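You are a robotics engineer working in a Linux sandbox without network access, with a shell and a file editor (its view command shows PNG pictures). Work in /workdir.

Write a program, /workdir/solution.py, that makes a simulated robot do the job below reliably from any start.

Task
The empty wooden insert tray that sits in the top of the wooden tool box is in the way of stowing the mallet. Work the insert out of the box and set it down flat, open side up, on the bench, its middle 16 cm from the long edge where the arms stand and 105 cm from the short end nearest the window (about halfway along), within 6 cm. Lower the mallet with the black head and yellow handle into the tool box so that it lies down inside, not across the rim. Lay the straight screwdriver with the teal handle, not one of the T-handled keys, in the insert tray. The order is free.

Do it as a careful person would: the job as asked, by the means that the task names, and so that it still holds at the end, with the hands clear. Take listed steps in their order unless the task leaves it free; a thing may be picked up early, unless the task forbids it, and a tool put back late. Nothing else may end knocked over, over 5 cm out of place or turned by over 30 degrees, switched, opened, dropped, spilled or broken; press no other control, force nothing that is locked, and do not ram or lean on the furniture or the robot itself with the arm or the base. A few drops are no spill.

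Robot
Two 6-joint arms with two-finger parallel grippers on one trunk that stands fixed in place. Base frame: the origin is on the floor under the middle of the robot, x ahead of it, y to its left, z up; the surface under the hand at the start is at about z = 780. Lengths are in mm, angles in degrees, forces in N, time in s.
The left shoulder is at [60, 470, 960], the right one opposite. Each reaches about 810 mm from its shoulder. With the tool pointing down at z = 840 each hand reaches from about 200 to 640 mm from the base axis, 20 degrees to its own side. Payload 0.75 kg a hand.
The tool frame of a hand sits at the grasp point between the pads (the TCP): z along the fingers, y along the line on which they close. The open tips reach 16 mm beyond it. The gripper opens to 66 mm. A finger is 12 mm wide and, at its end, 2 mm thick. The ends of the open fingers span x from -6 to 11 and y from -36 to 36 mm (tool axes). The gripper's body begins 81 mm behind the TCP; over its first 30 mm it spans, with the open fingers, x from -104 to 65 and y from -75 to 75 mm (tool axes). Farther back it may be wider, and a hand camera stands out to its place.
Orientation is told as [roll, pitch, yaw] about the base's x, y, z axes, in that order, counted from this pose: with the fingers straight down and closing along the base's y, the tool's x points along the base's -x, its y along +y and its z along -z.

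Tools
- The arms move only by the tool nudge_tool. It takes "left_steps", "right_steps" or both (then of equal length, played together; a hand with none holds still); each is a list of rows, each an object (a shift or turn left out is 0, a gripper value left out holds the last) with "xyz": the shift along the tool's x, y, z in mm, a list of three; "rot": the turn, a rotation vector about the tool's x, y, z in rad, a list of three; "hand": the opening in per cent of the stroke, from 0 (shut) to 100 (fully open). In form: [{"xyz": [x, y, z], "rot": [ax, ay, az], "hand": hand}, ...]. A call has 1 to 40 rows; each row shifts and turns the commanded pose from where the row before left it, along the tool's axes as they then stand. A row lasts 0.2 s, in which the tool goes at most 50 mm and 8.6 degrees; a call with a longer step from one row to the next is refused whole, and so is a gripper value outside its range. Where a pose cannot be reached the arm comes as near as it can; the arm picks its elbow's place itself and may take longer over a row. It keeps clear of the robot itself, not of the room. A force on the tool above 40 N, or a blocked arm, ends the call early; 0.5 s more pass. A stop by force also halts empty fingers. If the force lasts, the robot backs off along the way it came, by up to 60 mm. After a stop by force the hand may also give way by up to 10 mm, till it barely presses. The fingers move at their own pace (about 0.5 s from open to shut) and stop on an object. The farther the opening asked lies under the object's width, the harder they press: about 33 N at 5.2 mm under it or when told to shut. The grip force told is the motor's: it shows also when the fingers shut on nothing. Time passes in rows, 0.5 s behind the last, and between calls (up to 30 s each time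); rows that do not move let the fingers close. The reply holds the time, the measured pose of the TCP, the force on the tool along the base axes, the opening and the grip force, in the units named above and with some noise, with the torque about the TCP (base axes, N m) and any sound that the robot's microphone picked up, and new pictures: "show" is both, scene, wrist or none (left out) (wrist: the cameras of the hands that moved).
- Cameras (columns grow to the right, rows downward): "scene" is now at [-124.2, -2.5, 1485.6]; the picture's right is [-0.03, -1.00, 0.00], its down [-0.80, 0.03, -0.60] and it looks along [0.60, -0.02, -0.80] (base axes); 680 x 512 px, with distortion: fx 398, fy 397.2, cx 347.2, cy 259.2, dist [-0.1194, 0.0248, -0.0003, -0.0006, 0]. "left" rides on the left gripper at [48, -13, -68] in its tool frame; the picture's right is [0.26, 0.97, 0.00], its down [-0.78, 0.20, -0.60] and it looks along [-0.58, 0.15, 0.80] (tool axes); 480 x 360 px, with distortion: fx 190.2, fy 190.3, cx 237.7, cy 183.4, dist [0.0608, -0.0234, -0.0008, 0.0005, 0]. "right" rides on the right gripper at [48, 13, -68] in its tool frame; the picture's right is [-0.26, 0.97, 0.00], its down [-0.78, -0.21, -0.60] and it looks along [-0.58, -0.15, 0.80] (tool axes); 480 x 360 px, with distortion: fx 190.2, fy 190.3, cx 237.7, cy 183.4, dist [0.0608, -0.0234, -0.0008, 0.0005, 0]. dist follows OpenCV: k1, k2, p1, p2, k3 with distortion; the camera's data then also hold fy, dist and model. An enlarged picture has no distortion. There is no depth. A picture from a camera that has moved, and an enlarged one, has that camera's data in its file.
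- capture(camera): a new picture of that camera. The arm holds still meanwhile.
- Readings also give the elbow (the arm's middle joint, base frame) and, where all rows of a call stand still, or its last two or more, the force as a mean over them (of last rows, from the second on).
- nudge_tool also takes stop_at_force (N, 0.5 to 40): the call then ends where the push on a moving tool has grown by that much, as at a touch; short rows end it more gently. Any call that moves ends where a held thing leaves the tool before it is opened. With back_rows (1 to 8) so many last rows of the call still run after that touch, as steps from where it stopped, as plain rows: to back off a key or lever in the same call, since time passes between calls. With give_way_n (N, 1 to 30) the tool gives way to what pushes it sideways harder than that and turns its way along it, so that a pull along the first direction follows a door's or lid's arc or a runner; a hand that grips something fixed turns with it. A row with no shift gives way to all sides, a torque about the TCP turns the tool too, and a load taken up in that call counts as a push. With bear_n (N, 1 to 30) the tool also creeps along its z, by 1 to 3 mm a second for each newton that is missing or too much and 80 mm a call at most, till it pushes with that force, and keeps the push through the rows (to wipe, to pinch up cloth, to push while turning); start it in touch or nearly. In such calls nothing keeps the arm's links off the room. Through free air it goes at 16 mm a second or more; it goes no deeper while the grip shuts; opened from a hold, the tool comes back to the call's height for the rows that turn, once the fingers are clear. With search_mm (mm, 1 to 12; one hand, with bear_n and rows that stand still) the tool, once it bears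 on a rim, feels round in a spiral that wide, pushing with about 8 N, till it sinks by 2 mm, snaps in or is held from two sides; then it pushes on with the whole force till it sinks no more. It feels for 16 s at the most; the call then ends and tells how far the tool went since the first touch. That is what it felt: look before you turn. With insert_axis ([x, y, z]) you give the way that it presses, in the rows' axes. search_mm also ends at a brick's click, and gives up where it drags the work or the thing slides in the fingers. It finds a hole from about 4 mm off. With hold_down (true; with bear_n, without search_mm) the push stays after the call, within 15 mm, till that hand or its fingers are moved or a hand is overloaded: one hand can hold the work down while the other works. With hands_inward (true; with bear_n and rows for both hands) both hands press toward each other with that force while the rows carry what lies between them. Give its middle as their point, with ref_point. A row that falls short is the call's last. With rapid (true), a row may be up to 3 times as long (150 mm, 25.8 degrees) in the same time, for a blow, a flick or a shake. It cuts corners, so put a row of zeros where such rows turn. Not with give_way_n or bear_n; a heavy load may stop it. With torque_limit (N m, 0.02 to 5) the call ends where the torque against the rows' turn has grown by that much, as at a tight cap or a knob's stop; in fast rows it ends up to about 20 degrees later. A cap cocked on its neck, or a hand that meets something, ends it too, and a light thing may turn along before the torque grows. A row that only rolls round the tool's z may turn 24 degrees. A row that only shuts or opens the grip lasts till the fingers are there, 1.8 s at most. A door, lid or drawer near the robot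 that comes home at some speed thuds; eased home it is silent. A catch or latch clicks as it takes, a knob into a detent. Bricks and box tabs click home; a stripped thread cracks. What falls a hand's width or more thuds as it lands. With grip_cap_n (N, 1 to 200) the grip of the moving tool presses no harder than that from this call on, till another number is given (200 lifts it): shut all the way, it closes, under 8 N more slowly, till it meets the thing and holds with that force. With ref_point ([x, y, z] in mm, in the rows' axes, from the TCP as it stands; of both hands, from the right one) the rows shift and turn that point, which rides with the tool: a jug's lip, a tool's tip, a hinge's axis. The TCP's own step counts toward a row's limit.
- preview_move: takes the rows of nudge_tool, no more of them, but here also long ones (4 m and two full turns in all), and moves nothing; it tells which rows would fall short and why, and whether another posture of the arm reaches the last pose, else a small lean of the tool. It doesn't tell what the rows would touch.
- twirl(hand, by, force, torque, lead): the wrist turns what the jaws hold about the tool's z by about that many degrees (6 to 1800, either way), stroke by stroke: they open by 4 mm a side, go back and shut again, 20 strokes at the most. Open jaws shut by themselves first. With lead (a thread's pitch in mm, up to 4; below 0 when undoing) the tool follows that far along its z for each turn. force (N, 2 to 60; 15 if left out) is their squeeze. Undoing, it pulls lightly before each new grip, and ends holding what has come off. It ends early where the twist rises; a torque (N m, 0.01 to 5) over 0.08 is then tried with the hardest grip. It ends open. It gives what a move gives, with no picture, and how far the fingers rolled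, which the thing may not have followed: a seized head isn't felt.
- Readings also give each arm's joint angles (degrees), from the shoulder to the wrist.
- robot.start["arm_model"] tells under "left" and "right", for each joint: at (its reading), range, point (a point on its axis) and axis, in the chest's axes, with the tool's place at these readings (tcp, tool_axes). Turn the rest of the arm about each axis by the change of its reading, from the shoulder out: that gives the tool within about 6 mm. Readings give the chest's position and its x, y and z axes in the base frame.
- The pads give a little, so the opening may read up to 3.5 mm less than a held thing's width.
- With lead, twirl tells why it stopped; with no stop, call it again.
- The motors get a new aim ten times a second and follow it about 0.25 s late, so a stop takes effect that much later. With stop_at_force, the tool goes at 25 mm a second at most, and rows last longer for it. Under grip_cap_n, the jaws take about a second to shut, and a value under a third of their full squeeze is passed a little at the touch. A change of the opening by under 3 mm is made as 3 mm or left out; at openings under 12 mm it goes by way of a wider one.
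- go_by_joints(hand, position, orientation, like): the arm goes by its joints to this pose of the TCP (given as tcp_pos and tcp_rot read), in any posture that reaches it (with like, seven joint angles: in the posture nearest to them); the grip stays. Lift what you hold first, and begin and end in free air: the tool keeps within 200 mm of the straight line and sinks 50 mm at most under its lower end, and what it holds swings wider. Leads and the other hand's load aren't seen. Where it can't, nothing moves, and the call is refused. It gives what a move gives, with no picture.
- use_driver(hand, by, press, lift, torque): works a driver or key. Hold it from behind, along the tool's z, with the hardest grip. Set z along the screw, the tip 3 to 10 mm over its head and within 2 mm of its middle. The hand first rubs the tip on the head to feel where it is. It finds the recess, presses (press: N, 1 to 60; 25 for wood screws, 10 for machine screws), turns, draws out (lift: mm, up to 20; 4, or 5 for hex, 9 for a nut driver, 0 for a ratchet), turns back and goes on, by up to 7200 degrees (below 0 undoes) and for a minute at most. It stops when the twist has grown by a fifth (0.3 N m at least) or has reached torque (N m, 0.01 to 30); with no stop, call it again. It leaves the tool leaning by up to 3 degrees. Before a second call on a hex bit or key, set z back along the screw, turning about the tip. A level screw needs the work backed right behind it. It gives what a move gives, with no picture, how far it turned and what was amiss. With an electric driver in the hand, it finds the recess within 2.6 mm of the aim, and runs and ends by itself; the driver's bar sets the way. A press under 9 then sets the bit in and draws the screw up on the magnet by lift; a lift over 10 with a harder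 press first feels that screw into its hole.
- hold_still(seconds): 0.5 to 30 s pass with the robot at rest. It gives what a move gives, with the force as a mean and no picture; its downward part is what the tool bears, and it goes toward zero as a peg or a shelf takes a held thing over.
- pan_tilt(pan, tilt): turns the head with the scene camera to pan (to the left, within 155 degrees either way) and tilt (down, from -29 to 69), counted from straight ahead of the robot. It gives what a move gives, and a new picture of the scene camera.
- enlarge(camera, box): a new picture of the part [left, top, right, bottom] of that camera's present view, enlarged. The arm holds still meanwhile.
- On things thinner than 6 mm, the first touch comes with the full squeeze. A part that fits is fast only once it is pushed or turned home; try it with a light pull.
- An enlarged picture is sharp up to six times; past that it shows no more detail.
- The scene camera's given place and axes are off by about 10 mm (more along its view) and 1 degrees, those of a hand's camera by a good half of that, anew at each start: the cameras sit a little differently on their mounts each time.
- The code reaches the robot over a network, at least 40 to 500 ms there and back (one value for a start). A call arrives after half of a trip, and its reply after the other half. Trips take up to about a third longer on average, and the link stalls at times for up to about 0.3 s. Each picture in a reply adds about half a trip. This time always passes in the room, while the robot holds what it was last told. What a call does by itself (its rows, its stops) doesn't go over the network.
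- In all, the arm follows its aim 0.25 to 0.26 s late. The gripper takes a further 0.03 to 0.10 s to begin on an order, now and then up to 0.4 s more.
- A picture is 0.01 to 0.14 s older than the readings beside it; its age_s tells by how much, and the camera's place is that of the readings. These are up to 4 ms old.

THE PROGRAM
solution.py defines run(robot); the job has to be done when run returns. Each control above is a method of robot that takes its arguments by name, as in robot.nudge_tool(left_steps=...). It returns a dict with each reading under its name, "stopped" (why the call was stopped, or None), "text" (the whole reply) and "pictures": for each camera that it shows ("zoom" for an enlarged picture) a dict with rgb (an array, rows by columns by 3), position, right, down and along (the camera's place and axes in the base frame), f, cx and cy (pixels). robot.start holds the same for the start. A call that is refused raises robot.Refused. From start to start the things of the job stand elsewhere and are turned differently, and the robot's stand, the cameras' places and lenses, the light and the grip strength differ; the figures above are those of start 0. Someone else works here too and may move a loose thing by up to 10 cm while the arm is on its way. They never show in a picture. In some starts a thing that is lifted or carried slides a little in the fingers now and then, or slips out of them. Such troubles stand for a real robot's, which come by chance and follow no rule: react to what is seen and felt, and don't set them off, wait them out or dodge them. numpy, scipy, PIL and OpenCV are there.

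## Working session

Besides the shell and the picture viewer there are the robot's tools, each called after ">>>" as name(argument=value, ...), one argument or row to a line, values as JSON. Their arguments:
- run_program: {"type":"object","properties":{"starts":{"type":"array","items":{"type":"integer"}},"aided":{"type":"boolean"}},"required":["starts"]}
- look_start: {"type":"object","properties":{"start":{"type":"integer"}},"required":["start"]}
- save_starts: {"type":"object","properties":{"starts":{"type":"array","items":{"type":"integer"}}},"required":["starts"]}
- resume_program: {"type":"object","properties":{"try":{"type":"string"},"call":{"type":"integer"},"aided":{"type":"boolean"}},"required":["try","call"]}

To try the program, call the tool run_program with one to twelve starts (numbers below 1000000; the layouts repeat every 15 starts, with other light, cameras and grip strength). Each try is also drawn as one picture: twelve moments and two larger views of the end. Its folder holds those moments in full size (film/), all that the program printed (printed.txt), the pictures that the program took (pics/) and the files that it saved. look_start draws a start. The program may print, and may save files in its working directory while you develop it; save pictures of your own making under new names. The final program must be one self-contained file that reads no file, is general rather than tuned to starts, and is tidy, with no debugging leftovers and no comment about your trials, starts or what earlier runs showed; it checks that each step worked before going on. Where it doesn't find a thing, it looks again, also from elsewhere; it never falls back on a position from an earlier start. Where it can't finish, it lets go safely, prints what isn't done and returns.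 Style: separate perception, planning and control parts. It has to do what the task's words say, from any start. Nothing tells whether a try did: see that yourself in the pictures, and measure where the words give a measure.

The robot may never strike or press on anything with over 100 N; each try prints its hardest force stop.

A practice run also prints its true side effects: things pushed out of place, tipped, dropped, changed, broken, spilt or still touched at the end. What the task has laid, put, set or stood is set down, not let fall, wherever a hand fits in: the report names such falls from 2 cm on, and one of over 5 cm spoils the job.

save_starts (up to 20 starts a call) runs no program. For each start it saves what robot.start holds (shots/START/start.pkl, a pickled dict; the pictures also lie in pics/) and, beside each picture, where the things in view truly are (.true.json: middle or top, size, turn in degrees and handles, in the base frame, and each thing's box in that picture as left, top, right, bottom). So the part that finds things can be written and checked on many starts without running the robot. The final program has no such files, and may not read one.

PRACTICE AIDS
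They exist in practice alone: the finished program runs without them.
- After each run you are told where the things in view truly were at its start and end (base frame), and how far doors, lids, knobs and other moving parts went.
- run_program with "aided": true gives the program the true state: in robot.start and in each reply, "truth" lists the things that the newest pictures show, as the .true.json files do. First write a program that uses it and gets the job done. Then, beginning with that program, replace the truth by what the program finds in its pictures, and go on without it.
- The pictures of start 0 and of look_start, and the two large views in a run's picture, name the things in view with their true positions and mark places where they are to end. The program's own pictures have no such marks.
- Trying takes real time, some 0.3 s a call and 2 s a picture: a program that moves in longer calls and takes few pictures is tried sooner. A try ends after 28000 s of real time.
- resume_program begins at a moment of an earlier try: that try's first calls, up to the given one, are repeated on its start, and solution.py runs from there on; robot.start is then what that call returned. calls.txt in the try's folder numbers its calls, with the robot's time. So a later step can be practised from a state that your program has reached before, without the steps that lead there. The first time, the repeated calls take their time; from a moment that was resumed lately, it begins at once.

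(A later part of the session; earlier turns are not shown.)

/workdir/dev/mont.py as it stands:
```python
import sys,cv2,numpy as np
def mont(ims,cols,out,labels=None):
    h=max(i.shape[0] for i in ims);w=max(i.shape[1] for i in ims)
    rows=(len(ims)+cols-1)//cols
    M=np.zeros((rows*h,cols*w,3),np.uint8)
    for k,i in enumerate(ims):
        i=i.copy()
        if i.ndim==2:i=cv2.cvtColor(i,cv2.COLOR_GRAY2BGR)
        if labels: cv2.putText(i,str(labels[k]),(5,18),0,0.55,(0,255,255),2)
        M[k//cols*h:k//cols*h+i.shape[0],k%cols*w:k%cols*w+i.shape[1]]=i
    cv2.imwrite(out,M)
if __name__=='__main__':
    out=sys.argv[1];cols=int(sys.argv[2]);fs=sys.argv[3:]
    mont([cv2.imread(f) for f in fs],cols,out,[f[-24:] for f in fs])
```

```bash
cd /workdir; cat > dev/explore_lib.py <<'E'
import numpy as np, pickle, cv2, time
from scipy.spatial.transform import Rotation as Rot
R0=np.diag([-1.,1,-1])
def pose(rep,h):
    return np.array(rep[h+'_tcp_pos'],float), Rot.from_euler('xyz',rep[h+'_tcp_rot'],degrees=True).as_matrix()@R0
def Rz(d): return Rot.from_euler('z',d,degrees=True).as_matrix()
def rpy(r,p,y): return Rot.from_euler('xyz',[r,p,y],degrees=True).as_matrix()@R0
def rows_between(p0,R0_,p1,R1,n=None,mm=30,deg=7,hand=None):
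    rv=Rot.from_matrix(R0_.T@R1).as_rotvec()
    if n is None: n=int(max(1,np.ceil(np.linalg.norm(p1-p0)/mm),np.ceil(np.degrees(np.linalg.norm(rv))/deg)))
    rows=[];R=R0_
    for i in range(n):
        r={'xyz':(R.T@(p1-p0)/n).tolist(),'rot':(rv/n).tolist()}
        if hand is not None: r['hand']=hand
        rows.append(r);R=R@Rot.from_rotvec(rv/n).as_matrix()
    return rows
class X:
    def __init__(s,robot): s.r=robot;s.last=robot.start;s.log=[];s.keep('start',robot.start)
    def keep(s,tag,rep):
        if 'left_tcp_pos' in rep: s.last=rep
        s.log.append((tag,rep));return rep
    def go(s,h,p,R,tag='go',mm=30,hand=None,**kw):
        p0,Ra=pose(s.last,h)
        rep=s.r.nudge_tool(**{h+'_steps':rows_between(p0,Ra,np.array(p,float),R,mm=mm,hand=hand)},**kw)
        s.keep(tag,rep);s.show(h,tag,p);return rep
    def show(s,h,tag,p=None):
        rep=s.last
        print(tag,h,'t',rep['time'],'aim',None if p is None else np.round(p,1),'got',rep[h+'_tcp_pos'],rep[h+'_tcp_rot'],'F',rep[h+'_force'],'T',rep[h+'_torque'],'w',rep[h+'_gripper_width'],rep[h+'_grasp_force'],rep['stopped'] or '')
    def save(s): pickle.dump(s.log,open('log.pkl','wb'))
E
cat dev/explore_lib.py - > solution.py <<'E'
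def run(robot):
    x=X(robot)
    print([a for a in dir(robot) if not a.startswith('_')])
    x.go('left',[300,520,1150],rpy(0,0,0))
    x.go('right',[300,-520,1150],rpy(0,0,0))
    print(x.last['text'])
    r=x.keep('pt',robot.pan_tilt(pan=0,tilt=50));print(r['text'])
    r=x.keep('z',robot.enlarge(camera='scene',box=[200,150,520,390]));print(r['text']); print({k:v for k,v in r['pictures']['zoom'].items() if k!='rgb'},r['pictures']['zoom']['rgb'].shape)
    x.keep('pt',robot.pan_tilt(pan=-35,tilt=45))
    x.keep('pt',robot.pan_tilt(pan=35,tilt=45))
    x.keep('pt',robot.pan_tilt(pan=0,tilt=50))
    x.go('left',[340,60,1100],rpy(0,0,0),show='both')
    r=x.keep('z',robot.enlarge(camera='left',box=[120,0,360,180]));print({k:v for k,v in r['pictures']['zoom'].items() if k!='rgb'},r['pictures']['zoom']['rgb'].shape)
    x.go('left',[340,60,1100],rpy(0,0,-90),show='both')
    x.go('left',[340,60,1100],rpy(0,0,-180),show='both')
    x.go('right',[400,-350,1000],rpy(0,0,0),show='both')
    print(robot.preview_move(right_steps=[{'xyz':[-300,0,100]}])['text'])
    x.save()
E
```

```text
(no output)
```

>>> run_program(
  starts=[0],
  aided=true,
)

```text
start 0: the program ran to its end; ended at 27 s after 13 calls; force stops 0; side effects: none; picture: runs/002_start0/film.png
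truly, at the start (base frame, mm): tool tray middle [340.0, 69.0, 942.0], turned -90.0 degrees; stone workbench top [800.0, 340.0, 780.0], turned -90.0 degrees; rubber mallet middle [480.0, -365.0, 809.0], turned 20.0 degrees; wooden tool box middle [347.0, -20.0, 869.0], turned -90.0 degrees; teal screwdriver middle [492.0, 334.0, 789.0], turned 89.0 degrees; tool tray top [340.0, 69.0, 934.0], turned -90.0 degrees; adjustable spanner middle [259.0, -85.0, 798.0], turned -89.0 degrees; long T-handle hex key middle [324.0, 50.0, 795.0], turned -96.0 degrees; 13 mm spanner middle [394.0, 34.0, 794.0], turned -78.0 degrees; long red screwdriver middle [435.0, -78.0, 800.0], turned -91.0 degrees
truly, at the end (base frame, mm): tool tray middle [340.0, 69.0, 942.0], turned -90.0 degrees; stone workbench top [800.0, 340.0, 780.0], turned -90.0 degrees; rubber mallet middle [480.0, -365.0, 809.0], turned 20.0 degrees; wooden tool box middle [347.0, -20.0, 869.0], turned -90.0 degrees; teal screwdriver middle [492.0, 334.0, 789.0], turned 89.0 degrees; tool tray top [340.0, 69.0, 934.0], turned -90.0 degrees; spark plug middle [508.0, -559.0, 791.0], turned -78.0 degrees; long red screwdriver middle [435.0, -78.0, 800.0], turned -91.0 degrees; spark plug middle [547.0, -568.0, 790.0], turned -107.0 degrees; adjustable spanner middle [259.0, -85.0, 798.0], turned -89.0 degrees; steel parts tray middle [540.0, -590.0, 791.0], turned -86.0 degrees; 4.5 mm T-handle hex key middle [666.0, 18.0, 785.0], turned -80.0 degrees; long T-spanner middle [702.0, 36.0, 796.0], turned 16.0 degrees
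truly, parts that move: clutch rotor turns from 0 (shut) to 360 (open) degrees: -0 at the start, -0 to -0 on the way, -0 at the end; primer bulb slides from 0 (shut) to 6 (open) mm: -0 at the start, -0 to -0 on the way, -0 at the end; choke lever turns from 0 (shut) to 60 (open) degrees: 0 at the start, 0 to 0 on the way, 0 at the end
.0, 106.8, -12.5]
left_elbow: [18.0, 459.9, 1262.9]
right_tcp_pos: [296.2, -520.2, 1147.2]
right_tcp_rot: [0.8, 0.1, -0.1]
right_force: [-9.7, 2.8, -9.4]
right_torque: [-0.09, 0.13, -0.08]
right_gripper_width: 65.9
right_grasp_force: 0.1
right_joint angles: [-12.6, -19.7, 0.0, 93.4, 0.7, 106.7, -12.4]
right_elbow: [16.0, -460.1, 1262.0]
right joints allow a turn about the tool's z of: [180.0, -160.0]
chest position: [0.1, -0.1, 959.9]
chest axes: [[1.0, 0.0, 0.0], [0.0, 1.0, 0.0], [0.0, 0.0, 1.0]]
head pan, tilt: [-1.8, 53.3]
time: 7.9
left_tcp_pos: [298.1, 520.6, 1148.1]
left_tcp_rot: [-1.1, 0.1, 0.1]
left_force: [-7.1, -2.4, -6.4]
left_torque: [0.09, -0.09, 0.06]
left_gripper_width: 65.9
left_grasp_force: 0.0
left_joint angles: [-12.8, -19.4, 0.0, 92.9, 1.1, 106.8, -12.5]
left_elbow: [18.0, 459.9, 1262.9]
right_tcp_pos: [296.6, -521.2, 1147.7]
right_tcp_rot: [0.8, 0.1, -0.2]
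right_force: [-9.3, 2.4, -8.0]
right_torque: [-0.08, 0.09, -0.08]
right_gripper_width: 65.9
right_grasp_force: 0.1
right_joint angles: [-12.9, -19.7, 0.0, 93.3, 0.8, 106.7, -12.5]
right_elbow: [15.9, -460.0, 1262.9]
chest position: [0.1, -0.1, 959.9]
chest axes: [[1.0, 0.0, 0.0], [0.0, 1.0, 0.0], [0.0, 0.0, 1.0]]
head pan, tilt: [-0.1, 50.1]
2.05 times; it has an f, cx and cy of its own
{'position': array([-1.2040e+02, -1.0000e-01,  1.4904e+03]), 'right': array([-9.e-04, -1.e+00,  0.e+00]), 'down': array([-7.671e-01,  7.000e-04, -6.415e-01]), 'along': array([ 6.415e-01, -6.000e-04, -7.671e-01]), 'f': 817.8, 'cx': 311.4, 'cy': 232.8, 'age_s': 0.018} (513, 680, 3)
go left t 16.9 aim [ 340   60 1100] got [340.1, 60.5, 1097.1] [0.6, 0.2, -0.1] F [-12.0, 18.8, -11.5] T [-0.17, -0.07, -0.06] w 65.9 0.1 
{'position': array([ 292. ,   47. , 1164.9]), 'right': array([-0.2537,  0.9673,  0.011 ]), 'down': array([0.7784, 0.1973, 0.5961]), 'along': array([ 0.5744,  0.1599, -0.8029]), 'f': 387.9, 'cx': 235.7, 'cy': 362.7, 'age_s': 0.053} (358, 480, 3)
go left t 20.5 aim [ 340   60 1100] got [342.7, 57.0, 1084.6] [-0.5, 1.4, -89.9] F [3.5, -7.1, 0.8] T [-0.09, -0.17, 0.07] w 65.9 0.0 
go left t 24.0 aim [ 340   60 1100] got [339.9, 58.6, 1097.9] [-0.4, -0.2, -179.9] F [6.6, -10.1, 0.9] T [0.05, -0.07, 0.08] w 65.9 0.0 
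go right t 26.5 aim [ 400 -350 1000] got [395.9, -352.7, 999.1] [-0.1, 0.5, 0.2] F [-12.0, -5.0, -3.1] T [0.0, 0.33, 0.06] w 65.9 0.1 
right hand would fall short: row 1 (row 1: the arm is stretched; short by 73.0 mm and 0.0 degrees; no clear posture reaches the last pose from here)
```

```bash
cd /workdir; ls runs/002_start0 runs/002_start0/pics; head -5 runs/002_start0/printed.txt; cat runs/002_start0/calls.txt | cut -c1-200
```

```text
runs/002_start0:
calls.txt
film
film.png
log.pkl
pics
printed.txt
solution.py

runs/002_start0/pics:
000_left.json
000_left.png
000_right.json
000_right.png
000_scene.json
000_scene.png
004_scene.json
004_scene.png
005_zoom.json
005_zoom.png
006_scene.json
006_scene.png
007_scene.json
007_scene.png
008_scene.json
008_scene.png
009_left.json
009_left.png
009_scene.json
009_scene.png
010_zoom.json
010_zoom.png
011_left.json
011_left.png
011_scene.json
011_scene.png
012_left.json
012_left.png
012_scene.json
012_scene.png
013_right.json
013_right.png
013_scene.json
013_scene.png
['Refused', 'start']
go left t 3.4 aim [ 300  520 1150] got [297.0, 519.0, 1147.3] [-1.0, 0.2, -0.2] F [-9.3, -2.7, -9.2] T [-0.01, 0.34, 0.05] w 65.9 0.1 
go right t 6.8 aim [ 300 -520 1150] got [296.2, -520.2, 1147.2] [0.8, 0.1, -0.1] F [-9.7, 2.8, -9.4] T [-0.09, 0.13, -0.08] w 65.9 0.1 
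time: 6.8
left_tcp_pos: [298.0, 520.5, 1148.0]
1 3.4 s nudge_tool
2 6.8 s nudge_tool
3 7.9 s pan_tilt
4 8.1 s enlarge
5 9.6 s pan_tilt
6 11.6 s pan_tilt
7 13.1 s pan_tilt
8 16.9 s nudge_tool
9 17.1 s enlarge
10 20.5 s nudge_tool
11 24.0 s nudge_tool
12 26.5 s nudge_tool
13 26.7 s preview_move
```

```bash
cd /workdir; P=runs/002_start0/pics; python3 dev/mont.py view/a.png 3 $P/004_scene.png $P/005_zoom.png $P/006_scene.png $P/007_scene.png $P/011_scene.png $P/012_scene.png; python3 dev/mont.py view/b.png 3 $P/009_left.png $P/010_zoom.png $P/011_left.png $P/012_left.png $P/013_right.png
```

```text
(no output)
```

View /workdir/view/a.png

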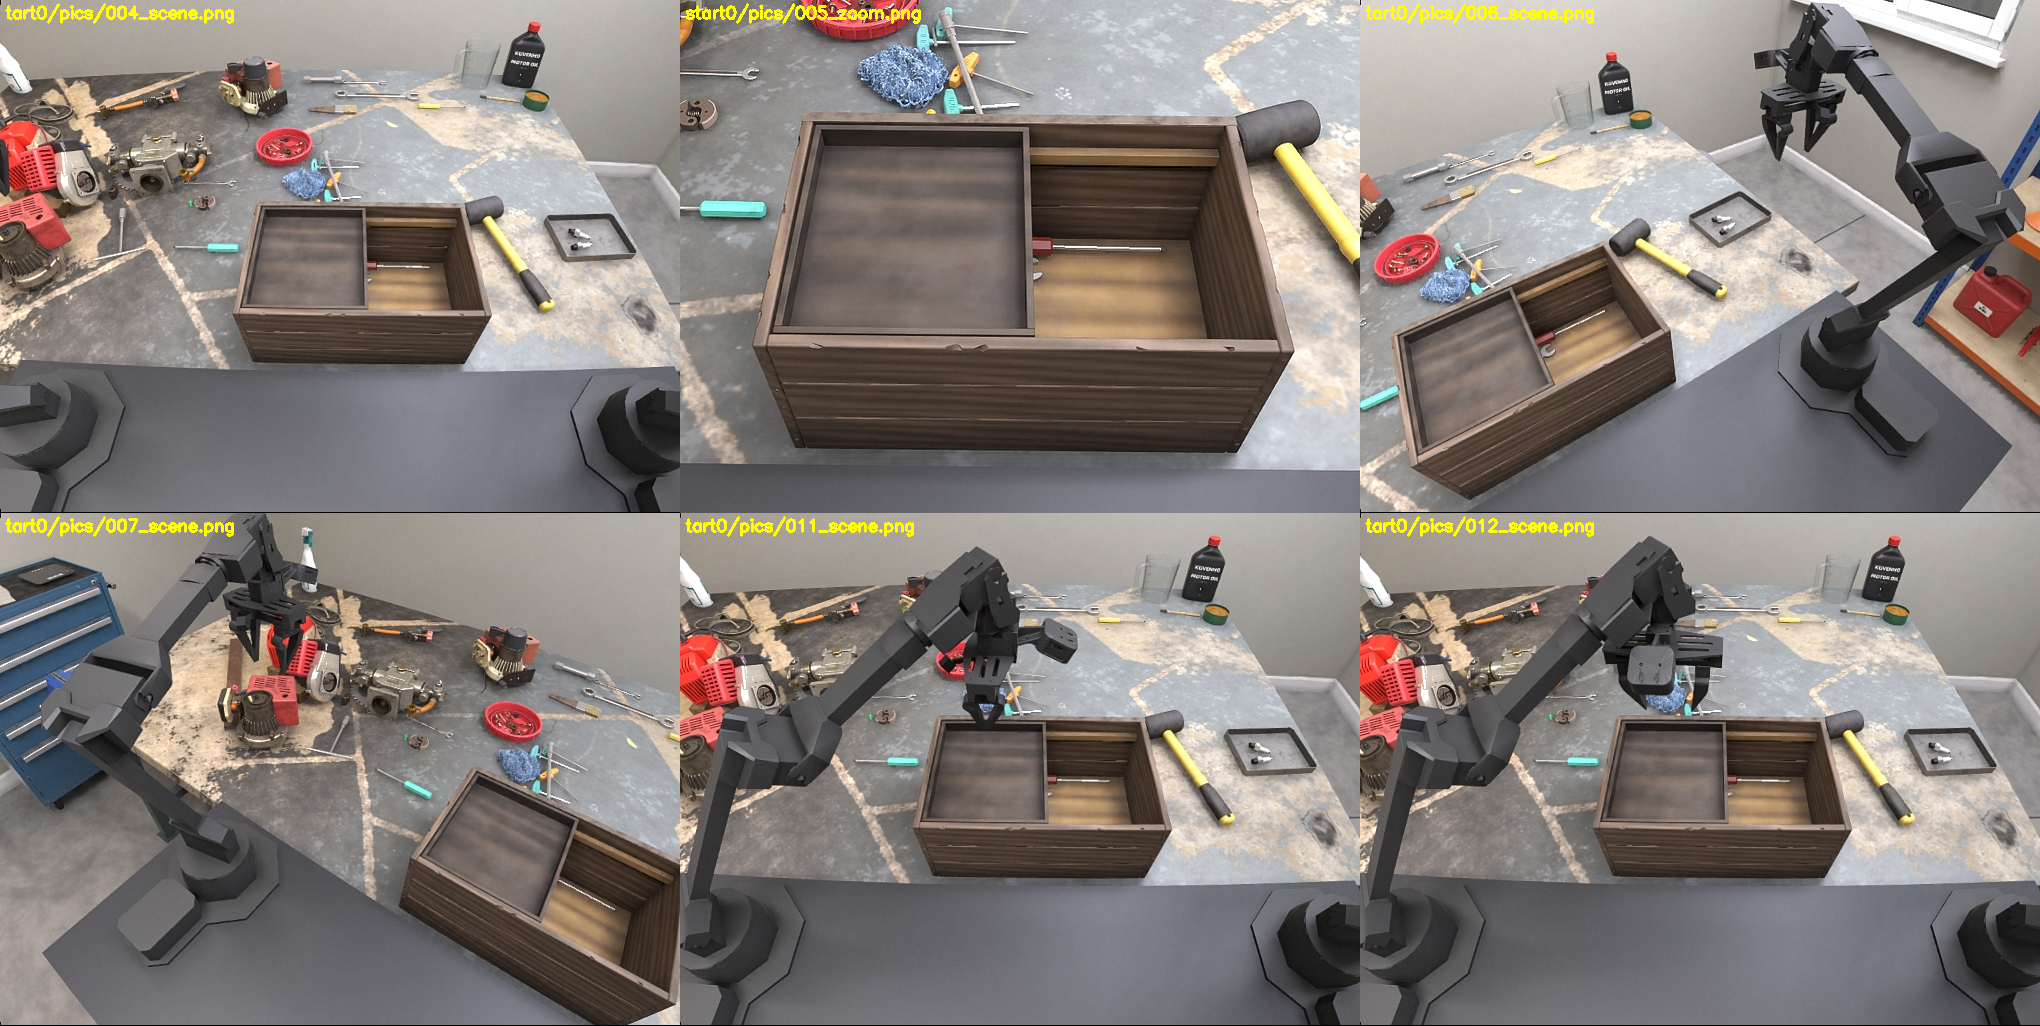

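View /workdir/view/b.png

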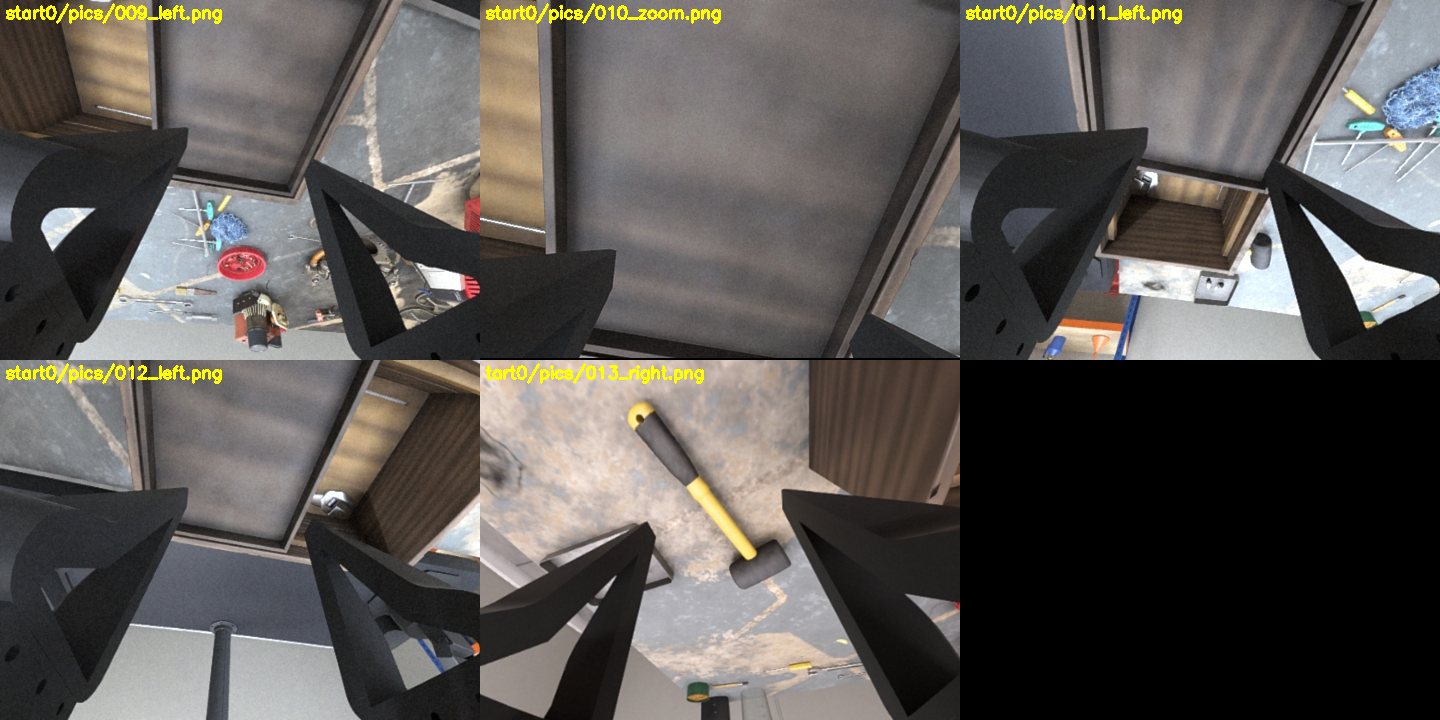

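```bash
cd /workdir; cat > dev/cam.py <<'E'
import numpy as np, cv2, pickle
from scipy.spatial.transform import Rotation as Rot
from scipy.optimize import least_squares
class Cam:
    def __init__(s,p):
        s.rgb=p['rgb'];s.pos=np.array(p['position'],float)
        R=np.column_stack([p['right'],p['down'],p['along']]);u,_,v=np.linalg.svd(R);s.R=u@v
        s.K=np.array([[p['f'],0,p['cx']],[0,p.get('fy',p['f']),p['cy']],[0,0,1.]]);s.d=np.array(p.get('dist',np.zeros(5)),float)
    def proj(s,P):
        P=np.asarray(P,float).reshape(-1,3);q=(P-s.pos)@s.R
        return cv2.projectPoints(q,np.zeros(3),np.zeros(3),s.K,s.d)[0].reshape(-1,2)
    def ray(s,uv):
        n=cv2.undistortPointsIter(np.asarray(uv,float).reshape(-1,1,2),s.K,s.d,None,None,(3,40,1e-9)).reshape(-1,2)
        return np.c_[n,np.ones(len(n))]@s.R.T
    def hit(s,uv,z):
        r=s.ray(uv);return s.pos+r*((z-s.pos[2])/r[:,2:3])
    def ortho(s,x0,x1,y0,y1,z,res=1.):
        X,Y=np.meshgrid(np.arange(x1,x0,-res),np.arange(y1,y0,-res),indexing='ij')
        uv=s.proj(np.c_[X.ravel(),Y.ravel(),np.full(X.size,z)]).reshape(*X.shape,2).astype(np.float32)
        return cv2.remap(s.rgb,uv[...,0],uv[...,1],cv2.INTER_CUBIC)
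def bgr(a): return np.ascontiguousarray(a[...,::-1])
E
python3 - <<'E'
import sys;sys.path.insert(0,'dev')
from cam import *
L=pickle.load(open('runs/002_start0/log.pkl','rb'))
c=Cam(L[4][1]['pictures']['zoom'])
o=c.ortho(190,490,-240,200,958,0.25)
cv2.imwrite('view/a.png',bgr(np.clip(o*1.5,0,255).astype(np.uint8)))
print(o.shape)
E
```

```text
(1200, 1760, 3)
```

View /workdir/view/a.png

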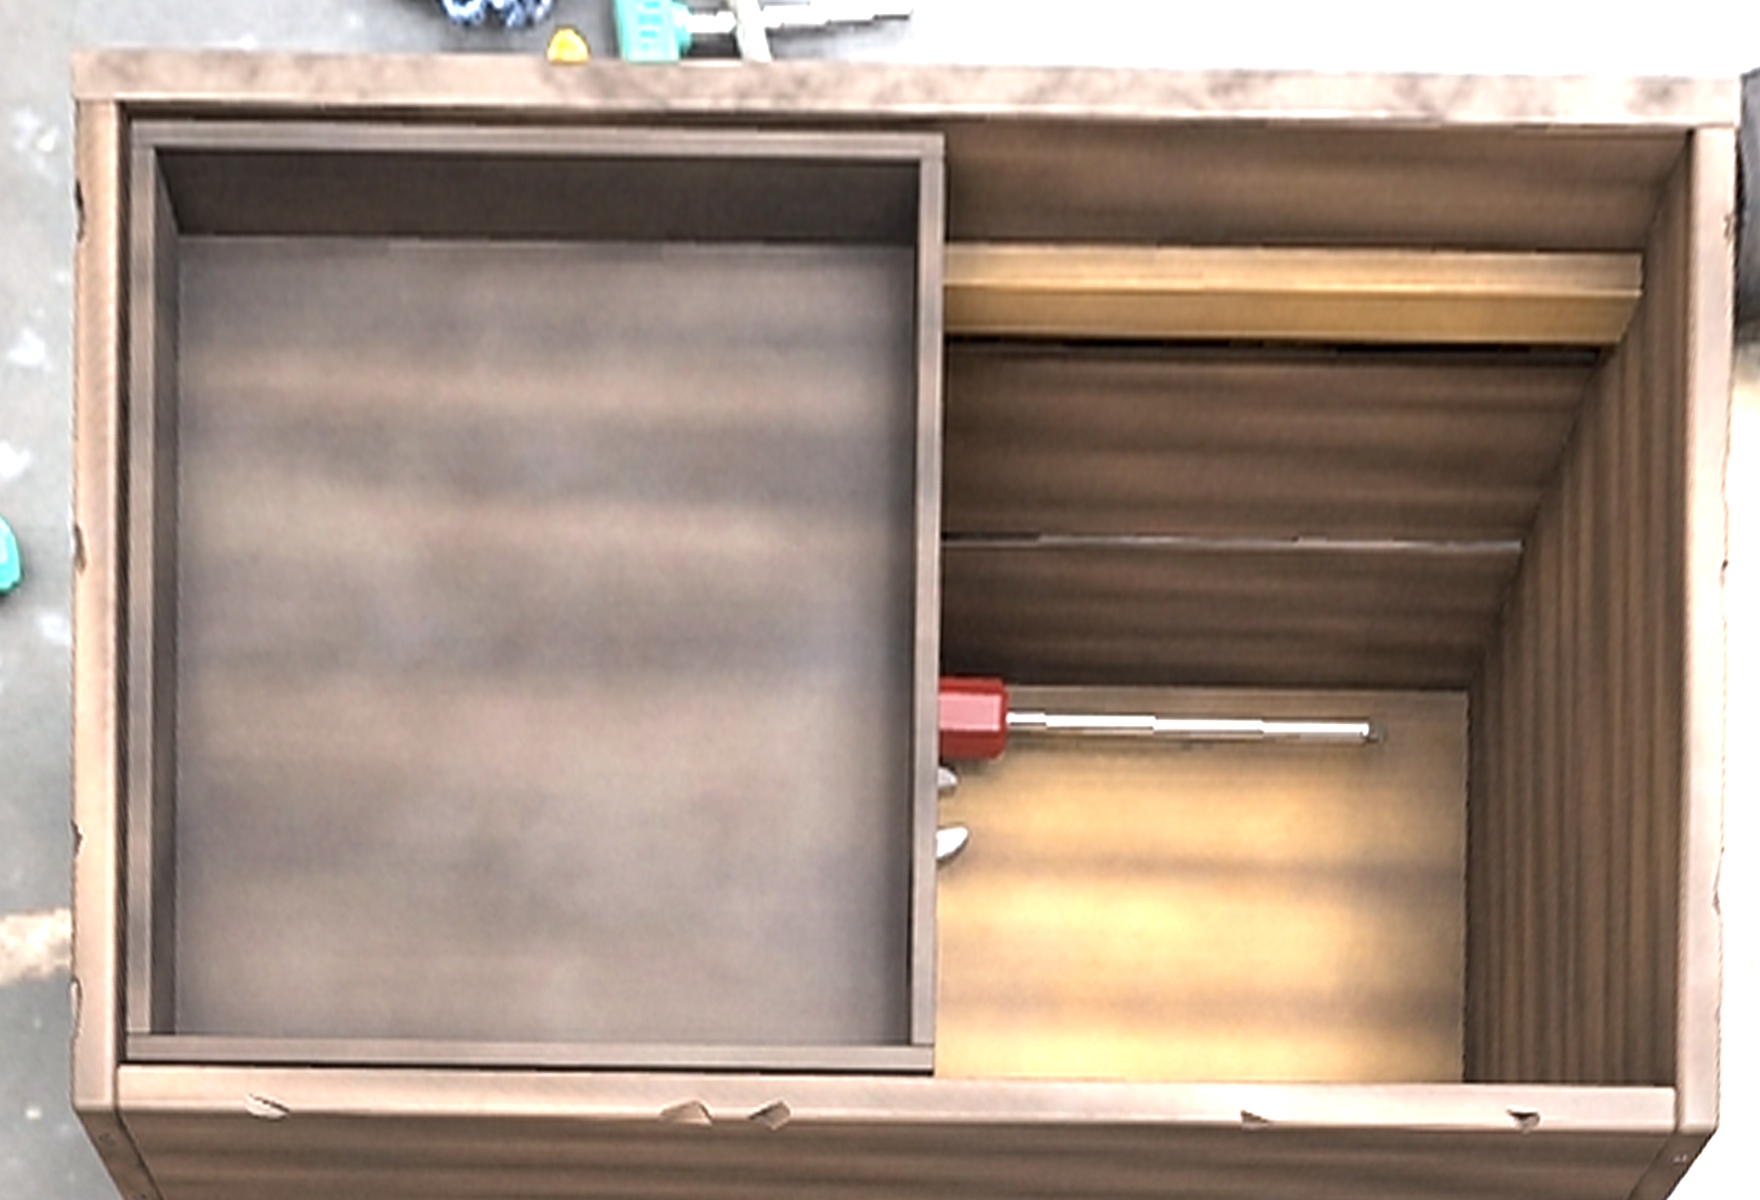

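```bash
cd /workdir; cat dev/explore_lib.py - > solution.py <<'E'
def tr(x,name):
    for t in x.last.get('truth',[]):
        if t['name']==name and 'centre' in t: print('   truth',name,t['centre'],t['yaw'],t['tilt'],t['foot_top_z']);return t
def run(robot):
    x=X(robot)
    print(type(robot.start['truth']))
    x.go('right',[300,-520,1150],rpy(0,0,0))
    R=rpy(0,0,0)
    p=[340,-26,1030]
    x.go('left',p,R);x.go('left',p,R,'fix');x.go('left',p,R,'fix',show='both')
    p=[340,-26,990]
    x.go('left',p,R,hand=60);x.go('left',p,R,'fix',show='both')
    x.go('left',[340,-26,935],R,'down',mm=5,stop_at_force=8,show='both')
    print(x.last['text'][:200])
    p=pose(x.last,'left')[0]
    x.go('left',p+[0,0,2],R,'up')
    x.keep('shut',robot.nudge_tool(left_steps=[{'hand':0},{},{}],show='both'));x.show('left','shut');tr(x,'tool tray')
    for k in range(4):
        x.keep('lift',robot.nudge_tool(left_steps=[{'xyz':[0,0,-5]}]*4,show='both'));x.show('left','lift');tr(x,'tool tray')
    p=pose(x.last,'left')[0]
    x.go('left',[445,345,p[2]],rpy(0,0,90),'carry',mm=20,show='both');tr(x,'tool tray')
    x.go('left',[445,345,860],rpy(0,0,90),'lower',mm=20,show='both');tr(x,'tool tray')
    x.go('left',[445,345,790],rpy(0,0,90),'lower',mm=5,stop_at_force=8,show='both');tr(x,'tool tray')
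    x.keep('open',robot.nudge_tool(left_steps=[{'hand':40},{},{}],show='both'));x.show('left','open');tr(x,'tool tray')
    p=pose(x.last,'left')[0]
    x.go('left',[p[0],p[1],1050],rpy(0,0,90),'up',show='both');tr(x,'tool tray')
    # mallet
    d=np.array([np.cos(np.radians(20)),np.sin(np.radians(20)),0]);g=np.array([480,-365,805])+d*(159.5-85)
    R=rpy(0,0,20)
    x.go('right',g+[0,0,220],R);x.go('right',g+[0,0,80],R);x.go('right',g+[0,0,80],R,'fix',show='both')
    x.go('right',g+[0,0,-25],R,'down',mm=5,stop_at_force=8,show='both')
    p=pose(x.last,'right')[0]
    x.go('right',p+[0,0,5],R,'up')
    x.keep('shut',robot.nudge_tool(right_steps=[{'hand':0},{},{}],show='both'));x.show('right','shut');tr(x,'rubber mallet')
    for k in range(3):
        x.keep('lift',robot.nudge_tool(right_steps=[{'xyz':[0,0,-10]}]*(3 if k==0 else 10),show='both'));x.show('right','lift');tr(x,'rubber mallet')
    x.keep('hold',robot.hold_still(seconds=3));x.show('right','hold')
    x.go('right',[340,-20+74,1040],rpy(0,0,90),'carry',mm=20,show='both');tr(x,'rubber mallet')
    x.go('right',[340,-20+74,1040],rpy(0,0,90),'fix',mm=20,show='both');tr(x,'rubber mallet')
    x.go('right',[340,-20+74,880],rpy(0,0,90),'lower',mm=10,stop_at_force=15,show='both');tr(x,'rubber mallet')
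    x.go('right',[340,-20+74,800],rpy(0,0,90),'lower',mm=5,stop_at_force=8,show='both');tr(x,'rubber mallet')
    x.keep('open',robot.nudge_tool(right_steps=[{'hand':70},{},{}],show='both'));x.show('right','open');tr(x,'rubber mallet')
    p=pose(x.last,'right')[0]
    x.go('right',[p[0],p[1],1080],rpy(0,0,90),'up',show='both');tr(x,'rubber mallet')
    x.save()
E
```

```text
(no output)
```

>>> run_program(
  starts=[0],
  aided=true,
)

```text
start 0: the program crashed; ended at 63 s after 32 calls; force stops 0; side effects: mallet is still touched; picture: runs/003_start0/film.png
truly, at the start (base frame, mm): tool tray middle [340.0, 69.0, 942.0], turned -90.0 degrees; stone workbench top [800.0, 340.0, 780.0], turned -90.0 degrees; rubber mallet middle [480.0, -365.0, 809.0], turned 20.0 degrees; wooden tool box middle [347.0, -20.0, 869.0], turned -90.0 degrees; teal screwdriver middle [492.0, 334.0, 789.0], turned 89.0 degrees; tool tray top [340.0, 69.0, 934.0], turned -90.0 degrees; adjustable spanner middle [259.0, -85.0, 798.0], turned -89.0 degrees; long T-handle hex key middle [324.0, 50.0, 795.0], turned -96.0 degrees; 13 mm spanner middle [394.0, 34.0, 794.0], turned -78.0 degrees; long red screwdriver middle [435.0, -78.0, 800.0], turned -91.0 degrees
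truly, at the end (base frame, mm): tool tray middle [340.0, 69.0, 942.0], turned -90.0 degrees; stone workbench top [800.0, 340.0, 780.0], turned -90.0 degrees; rubber mallet middle [365.0, -103.0, 1004.0], turned 73.0 degrees; wooden tool box middle [347.0, -20.0, 869.0], turned -90.0 degrees; teal screwdriver middle [492.0, 334.0, 789.0], turned 89.0 degrees; tool tray top [340.0, 69.0, 934.0], turned -90.0 degrees; long red screwdriver middle [435.0, -78.0, 800.0], turned -91.0 degrees; 13 mm spanner middle [394.0, 34.0, 794.0], turned -78.0 degrees; adjustable spanner middle [259.0, -85.0, 798.0], turned -89.0 degrees; long T-handle hex key middle [324.0, 50.0, 795.0], turned -96.0 degrees; loose clutch middle [646.0, 370.0, 785.0], turned -90.0 degrees; green nozzle middle [644.0, 410.0, 784.0], turned -158.0 degrees; short T-spanner middle [544.0, 560.0, 786.0], turned 18.0 degrees; long T-spanner middle [702.0, 36.0, 796.0], turned 16.0 degrees; 4.5 mm T-handle hex key middle [666.0, 18.0, 785.0], turned -80.0 degrees; clutch drum middle [693.0, 514.0, 825.0], turned to 0.0 degrees (shut 0.0, open 360.0)
truly, parts that move: clutch drum turns from 0 (shut) to 360 (open) degrees: 0 at the start, 0 to 0 on the way, 0 at the end; clutch rotor turns from 0 (shut) to 360 (open) degrees: -0 at the start, -0 to -0 on the way, -0 at the end
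0.5] F [1.4, 0.7, -0.5] T [-0.08, 0.33, 0.02] w 19.4 33.6 
   truth rubber mallet [479.0, -362.0, 809.0] 18.0 0 [780.0, 838.0]
lift right t 47.0 aim None got [540.3, -341.6, 806.1] [0.2, 2.8, 20.4] F [2.1, 0.0, -15.0] T [0.12, -0.21, -0.01] w 19.4 32.5 
   truth rubber mallet [471.0, -364.0, 819.0] 18.0 2 [785.0, 854.0]
lift right t 49.6 aim None got [544.8, -340.1, 906.3] [0.2, 2.8, 20.4] F [2.9, 0.1, -13.7] T [0.12, -0.21, 0.0] w 19.4 33.3 
   truth rubber mallet [476.0, -363.0, 919.0] 19.0 2 [884.0, 954.0]
lift right t 52.4 aim None got [549.1, -339.1, 1011.7] [0.2, 2.2, 20.4] F [-3.4, 0.6, -12.1] T [0.1, -0.23, -0.02] w 19.4 33.2 
   truth rubber mallet [481.0, -363.0, 1024.0] 19.0 1 [991.0, 1057.0]
hold right t 56.0 aim None got [549.4, -339.2, 1013.5] [0.1, 2.0, 20.4] F [1.4, 1.4, -10.5] T [0.07, -0.15, -0.03] w 19.4 33.4 
carry right t 60.3 aim [ 340   54 1040] got [394.1, -48.4, 1034.6] [-1.6, 1.1, 71.5] F [6.7, 7.8, -3.6] T [-0.29, 0.22, -0.04] w 19.4 33.6 
   truth rubber mallet [369.0, -114.0, 1046.0] 71.0 2 [1013.0, 1078.0]
fix right t 61.3 aim [ 340   54 1040] got [389.1, -45.2, 1045.2] [-2.1, -0.1, 72.3] F [-5.0, -6.8, -4.5] T [0.17, -0.14, -0.07] w 19.4 32.9 
   truth rubber mallet [365.0, -112.0, 1049.0] 72.0 2 [1017.0, 1080.0]
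lower right t 62.9 aim [340  54 880] got [389.6, -35.2, 994.3] [-0.5, 3.8, 73.4] F [4.2, 4.7, 0.1] T [-0.36, 0.15, -0.01] w 19.4 32.9 stopped in row 2 (right hand): the force on the tool changed by as much as was asked; the commanded pose now lies on the row's line, as far along as the tool got
   truth rubber mallet [366.0, -102.0, 1007.0] 73.0 3 [970.0, 1044.0]
Traceback (most recent call last):
  File "solution.py", line 70, in run
    x.go('right',[340,-20+74,800],rpy(0,0,90),'lower',mm=5,stop_at_force=8,show='both');tr(x,'rubber mallet')
    ~~~~^^^^^^^^^^^^^^^^^^^^^^^^^^^^^^^^^^^^^^^^^^^^^^^^^^^^^^^^^^^^^^^^^^^^^^^^^^^^^^^
  File "solution.py", line 24, in go
    rep=s.r.nudge_tool(**{h+'_steps':rows_between(p0,Ra,np.array(p,float),R,mm=mm,hand=hand)},**kw)
Refused: the rows must be a list of 1 to 40 entries
```

```bash
cd /workdir; head -60 runs/003_start0/printed.txt | cut -c1-260
```

```text
<class 'list'>
go right t 3.4 aim [ 300 -520 1150] got [297.3, -521.2, 1147.6] [0.8, 0.1, 0.0] F [-9.3, 2.7, -9.9] T [-0.08, 0.1, -0.04] w 65.9 0.1 
go left t 5.2 aim [ 340  -26 1030] got [322.4, 14.9, 1063.5] [-0.3, -0.2, 0.0] F [-4.1, 7.5, -0.8] T [-0.23, -0.22, 0.01] w 65.9 0.0 
fix left t 6.0 aim [ 340  -26 1030] got [322.7, 14.3, 1061.5] [-0.1, -0.1, 0.0] F [-2.8, 7.1, 0.4] T [0.05, -0.12, -0.03] w 65.9 0.1 
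fix left t 6.8 aim [ 340  -26 1030] got [322.4, 13.0, 1059.0] [0.0, 0.0, 0.0] F [-1.3, 5.0, 2.5] T [0.33, 0.1, 0.0] w 65.9 0.1 
go left t 7.9 aim [340 -26 990] got [327.1, 1.6, 1036.2] [0.0, 0.0, -0.1] F [-0.7, 3.6, 3.1] T [0.38, 0.09, 0.02] w 40.0 0.0 
fix left t 8.7 aim [340 -26 990] got [329.9, -6.0, 1019.6] [0.1, 0.0, -0.1] F [-1.6, 4.1, 3.5] T [0.32, 0.12, 0.02] w 40.0 0.0 
down left t 10.2 aim [340 -26 935] got [331.8, -11.8, 992.9] [1.1, 0.7, -0.1] F [-3.3, 6.0, -3.7] T [-0.12, -0.04, -0.03] w 40.0 0.0 stopped in row 4 (left hand): the force on the tool changed by as much as was asked; the commanded pose now lies on the row's l
time: 10.2
left_tcp_pos: [331.8, -11.8, 992.9]
left_tcp_rot: [1.1, 0.7, -0.1]
left_force: [-3.3, 6.0, -3.7]
left_torque: [-0.12, -0.04, -0.03]
left_gripper_width: 40.0
left_grasp_force: 0.0
left_joint
up left t 11.2 aim [331.8 -11.8 994.9] got [331.8, -12.9, 983.7] [0.8, 0.3, 0.0] F [16.4, -30.3, 5.4] T [0.27, 0.11, 0.02] w 40.0 0.0 
shut left t 12.5 aim None got [331.4, -13.3, 983.4] [0.5, 0.3, 0.2] F [17.2, -30.9, 7.0] T [0.35, 0.08, 0.02] w 0.0 26.2 
   truth tool tray [340.0, 69.0, 942.0] -90.0 0 [928.0, 956.0]
lift left t 14.1 aim None got [329.5, -10.2, 1024.6] [-1.4, -0.8, 0.2] F [-3.2, 6.7, 0.1] T [-0.29, -0.1, -0.05] w 0.0 25.3 
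   truth tool tray [340.0, 69.0, 942.0] -90.0 0 [928.0, 956.0]
lift left t 14.9 aim None got [329.5, -10.2, 1024.6] [-1.4, -0.8, 0.2] F [-2.7, 7.0, 0.6] T [-0.35, -0.18, -0.01] w 0.0 25.3 
   truth tool tray [340.0, 69.0, 942.0] -90.0 0 [928.0, 956.0]
lift left t 16.1 aim None got [328.6, -8.8, 1024.7] [-1.0, -0.5, 0.2] F [-1.7, 2.2, -0.7] T [-0.33, -0.13, -0.07] w 0.0 25.8 
   truth tool tray [340.0, 69.0, 942.0] -90.0 0 [928.0, 956.0]
lift left t 17.1 aim None got [327.8, -7.5, 1024.9] [-0.7, -0.4, 0.2] F [-0.6, 0.9, -2.1] T [-0.22, -0.06, -0.07] w 0.0 26.1 
   truth tool tray [340.0, 69.0, 942.0] -90.0 0 [928.0, 956.0]
carry left t 21.6 aim [ 445.   345.  1024.9] got [446.1, 345.1, 1018.7] [0.8, 0.8, 89.5] F [17.9, -6.6, 3.3] T [0.09, 0.04, -0.06] w 0.0 26.3 
   truth tool tray [340.0, 69.0, 942.0] -90.0 0 [928.0, 956.0]
lower left t 23.9 aim [445 345 860] got [448.6, 344.3, 875.0] [-1.5, 0.8, 90.4] F [1.9, 0.4, 5.6] T [0.03, 0.31, 0.0] w 0.0 25.4 
   truth tool tray [340.0, 69.0, 942.0] -90.0 0 [928.0, 956.0]
lower left t 28.5 aim [445 345 790] got [444.6, 346.2, 795.7] [-0.4, 0.1, 90.4] F [-0.8, -0.4, 3.3] T [0.03, -0.32, -0.08] w 0.0 25.9 stopped in row 18 (left hand): the force on the tool changed by as much as was asked; the commanded pose now lies on the row's
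   truth tool tray [340.0, 69.0, 942.0] -90.0 0 [928.0, 956.0]
open left t 30.0 aim None got [443.0, 346.4, 795.7] [-0.1, -0.1, 90.5] F [0.7, -1.4, 4.6] T [0.19, 0.14, 0.0] w 25.2 0.0 
   truth tool tray [340.0, 69.0, 942.0] -90.0 0 [928.0, 956.0]
up left t 32.5 aim [ 443.   346.4 1050. ] got [442.0, 346.1, 1036.0] [1.2, -0.5, 90.2] F [1.0, -0.4, -8.0] T [-0.18, -0.2, -0.01] w 25.9 0.0 
   truth tool tray [340.0, 69.0, 942.0] -90.0 0 [928.0, 956.0]
go right t 35.6 aim [ 550.  -339.5 1025. ] got [549.2, -341.0, 1023.7] [-0.1, 0.3, 19.5] F [-22.5, -6.2, -7.7] T [0.15, -0.18, 0.01] w 65.9 0.1 
go right t 37.2 aim [ 550.  -339.5  885. ] got [555.4, -338.3, 889.8] [-0.2, -0.6, 20.1] F [0.9, -0.1, 4.7] T [-0.16, 0.21, 0.01] w 65.9 0.0 
fix right t 38.0 aim [ 550.  -339.5  885. ] got [549.5, -339.5, 880.3] [-0.1, 0.4, 20.2] F [6.4, 2.0, 3.8] T [-0.01, 0.15, 0.0] w 65.9 0.1 
down right t 43.0 aim [ 550.  -339.5  780. ] got [549.7, -339.0, 797.0] [0.0, -0.3, 19.9] F [2.8, 1.3, 1.5] T [-0.1, -0.3, -0.1] w 65.9 0.0 stopped in row 21 (right hand): the force on the tool changed by as much as was asked; the commanded pose now lies on th
up right t 43.9 aim [ 549.7 -339.   802. ] got [547.3, -339.4, 797.3] [0.1, 0.4, 20.4] F [-10.4, -2.5, -1.7] T [0.01, -0.34, 0.03] w 65.9 0.1 
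shut right t 45.7 aim None got [548.1, -339.5, 798.4] [0.0, 0.4, 20.5] F [1.4, 0.7, -0.5] T [-0.08, 0.33, 0.02] w 19.4 33.6 
   truth rubber mallet [479.0, -362.0, 809.0] 18.0 0 [780.0, 838.0]
lift right t 47.0 aim None got [540.3, -341.6, 806.1] [0.2, 2.8, 20.4] F [2.1, 0.0, -15.0] T [0.12, -0.21, -0.01] w 19.4 32.5 
   truth rubber mallet [471.0, -364.0, 819.0] 18.0 2 [785.0, 854.0]
lift right t 49.6 aim None got [544.8, -340.1, 906.3] [0.2, 2.8, 20.4] F [2.9, 0.1, -13.7] T [0.12, -0.21, 0.0] w 19.4 33.3 
   truth rubber mallet [476.0, -363.0, 919.0] 19.0 2 [884.0, 954.0]
lift right t 52.4 aim None got [549.1, -339.1, 1011.7] [0.2, 2.2, 20.4] F [-3.4, 0.6, -12.1] T [0.1, -0.23, -0.02] w 19.4 33.2 
   truth rubber mallet [481.0, -363.0, 1024.0] 19.0 1 [991.0, 1057.0]
hold right t 56.0 aim None got [549.4, -339.2, 1013.5] [0.1, 2.0, 20.4] F [1.4, 1.4, -10.5] T [0.07, -0.15, -0.03] w 19.4 33.4 
carry right t 60.3 aim [ 340   54 1040] got [394.1, -48.4, 1034.6] [-1.6, 1.1, 71.5] F [6.7, 7.8, -3.6] T [-0.29, 0.22, -0.04] w 19.4 33.6 
   truth rubber mallet [369.0, -114.0, 1046.0] 71.0 2 [1013.0, 1078.0]
fix right t 61.3 aim [ 340   54 1040] got [389.1, -45.2, 1045.2] [-2.1, -0.1, 72.3] F [-5.0, -6.8, -4.5] T [0.17, -0.14, -0.07] w 19.4 32.9 
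   truth rubber mallet [365.0, -112.0, 1049.0] 72.0 2 [1017.0, 1080.0]
lower right t 62.9 aim [340  54 880] got [389.6, -35.2, 994.3] [-0.5, 3.8, 73.4] F [4.2, 4.7, 0.1] T [-0.36, 0.15, -0.01] w 19.4 32.9 stopped in row 2 (right hand): the force on the tool changed by as much as was asked; the commanded pose now lies on the row's
   truth rubber mallet [366.0, -102.0, 1007.0] 73.0 3 [970.0, 1044.0]
Traceback (most recent call last):
```

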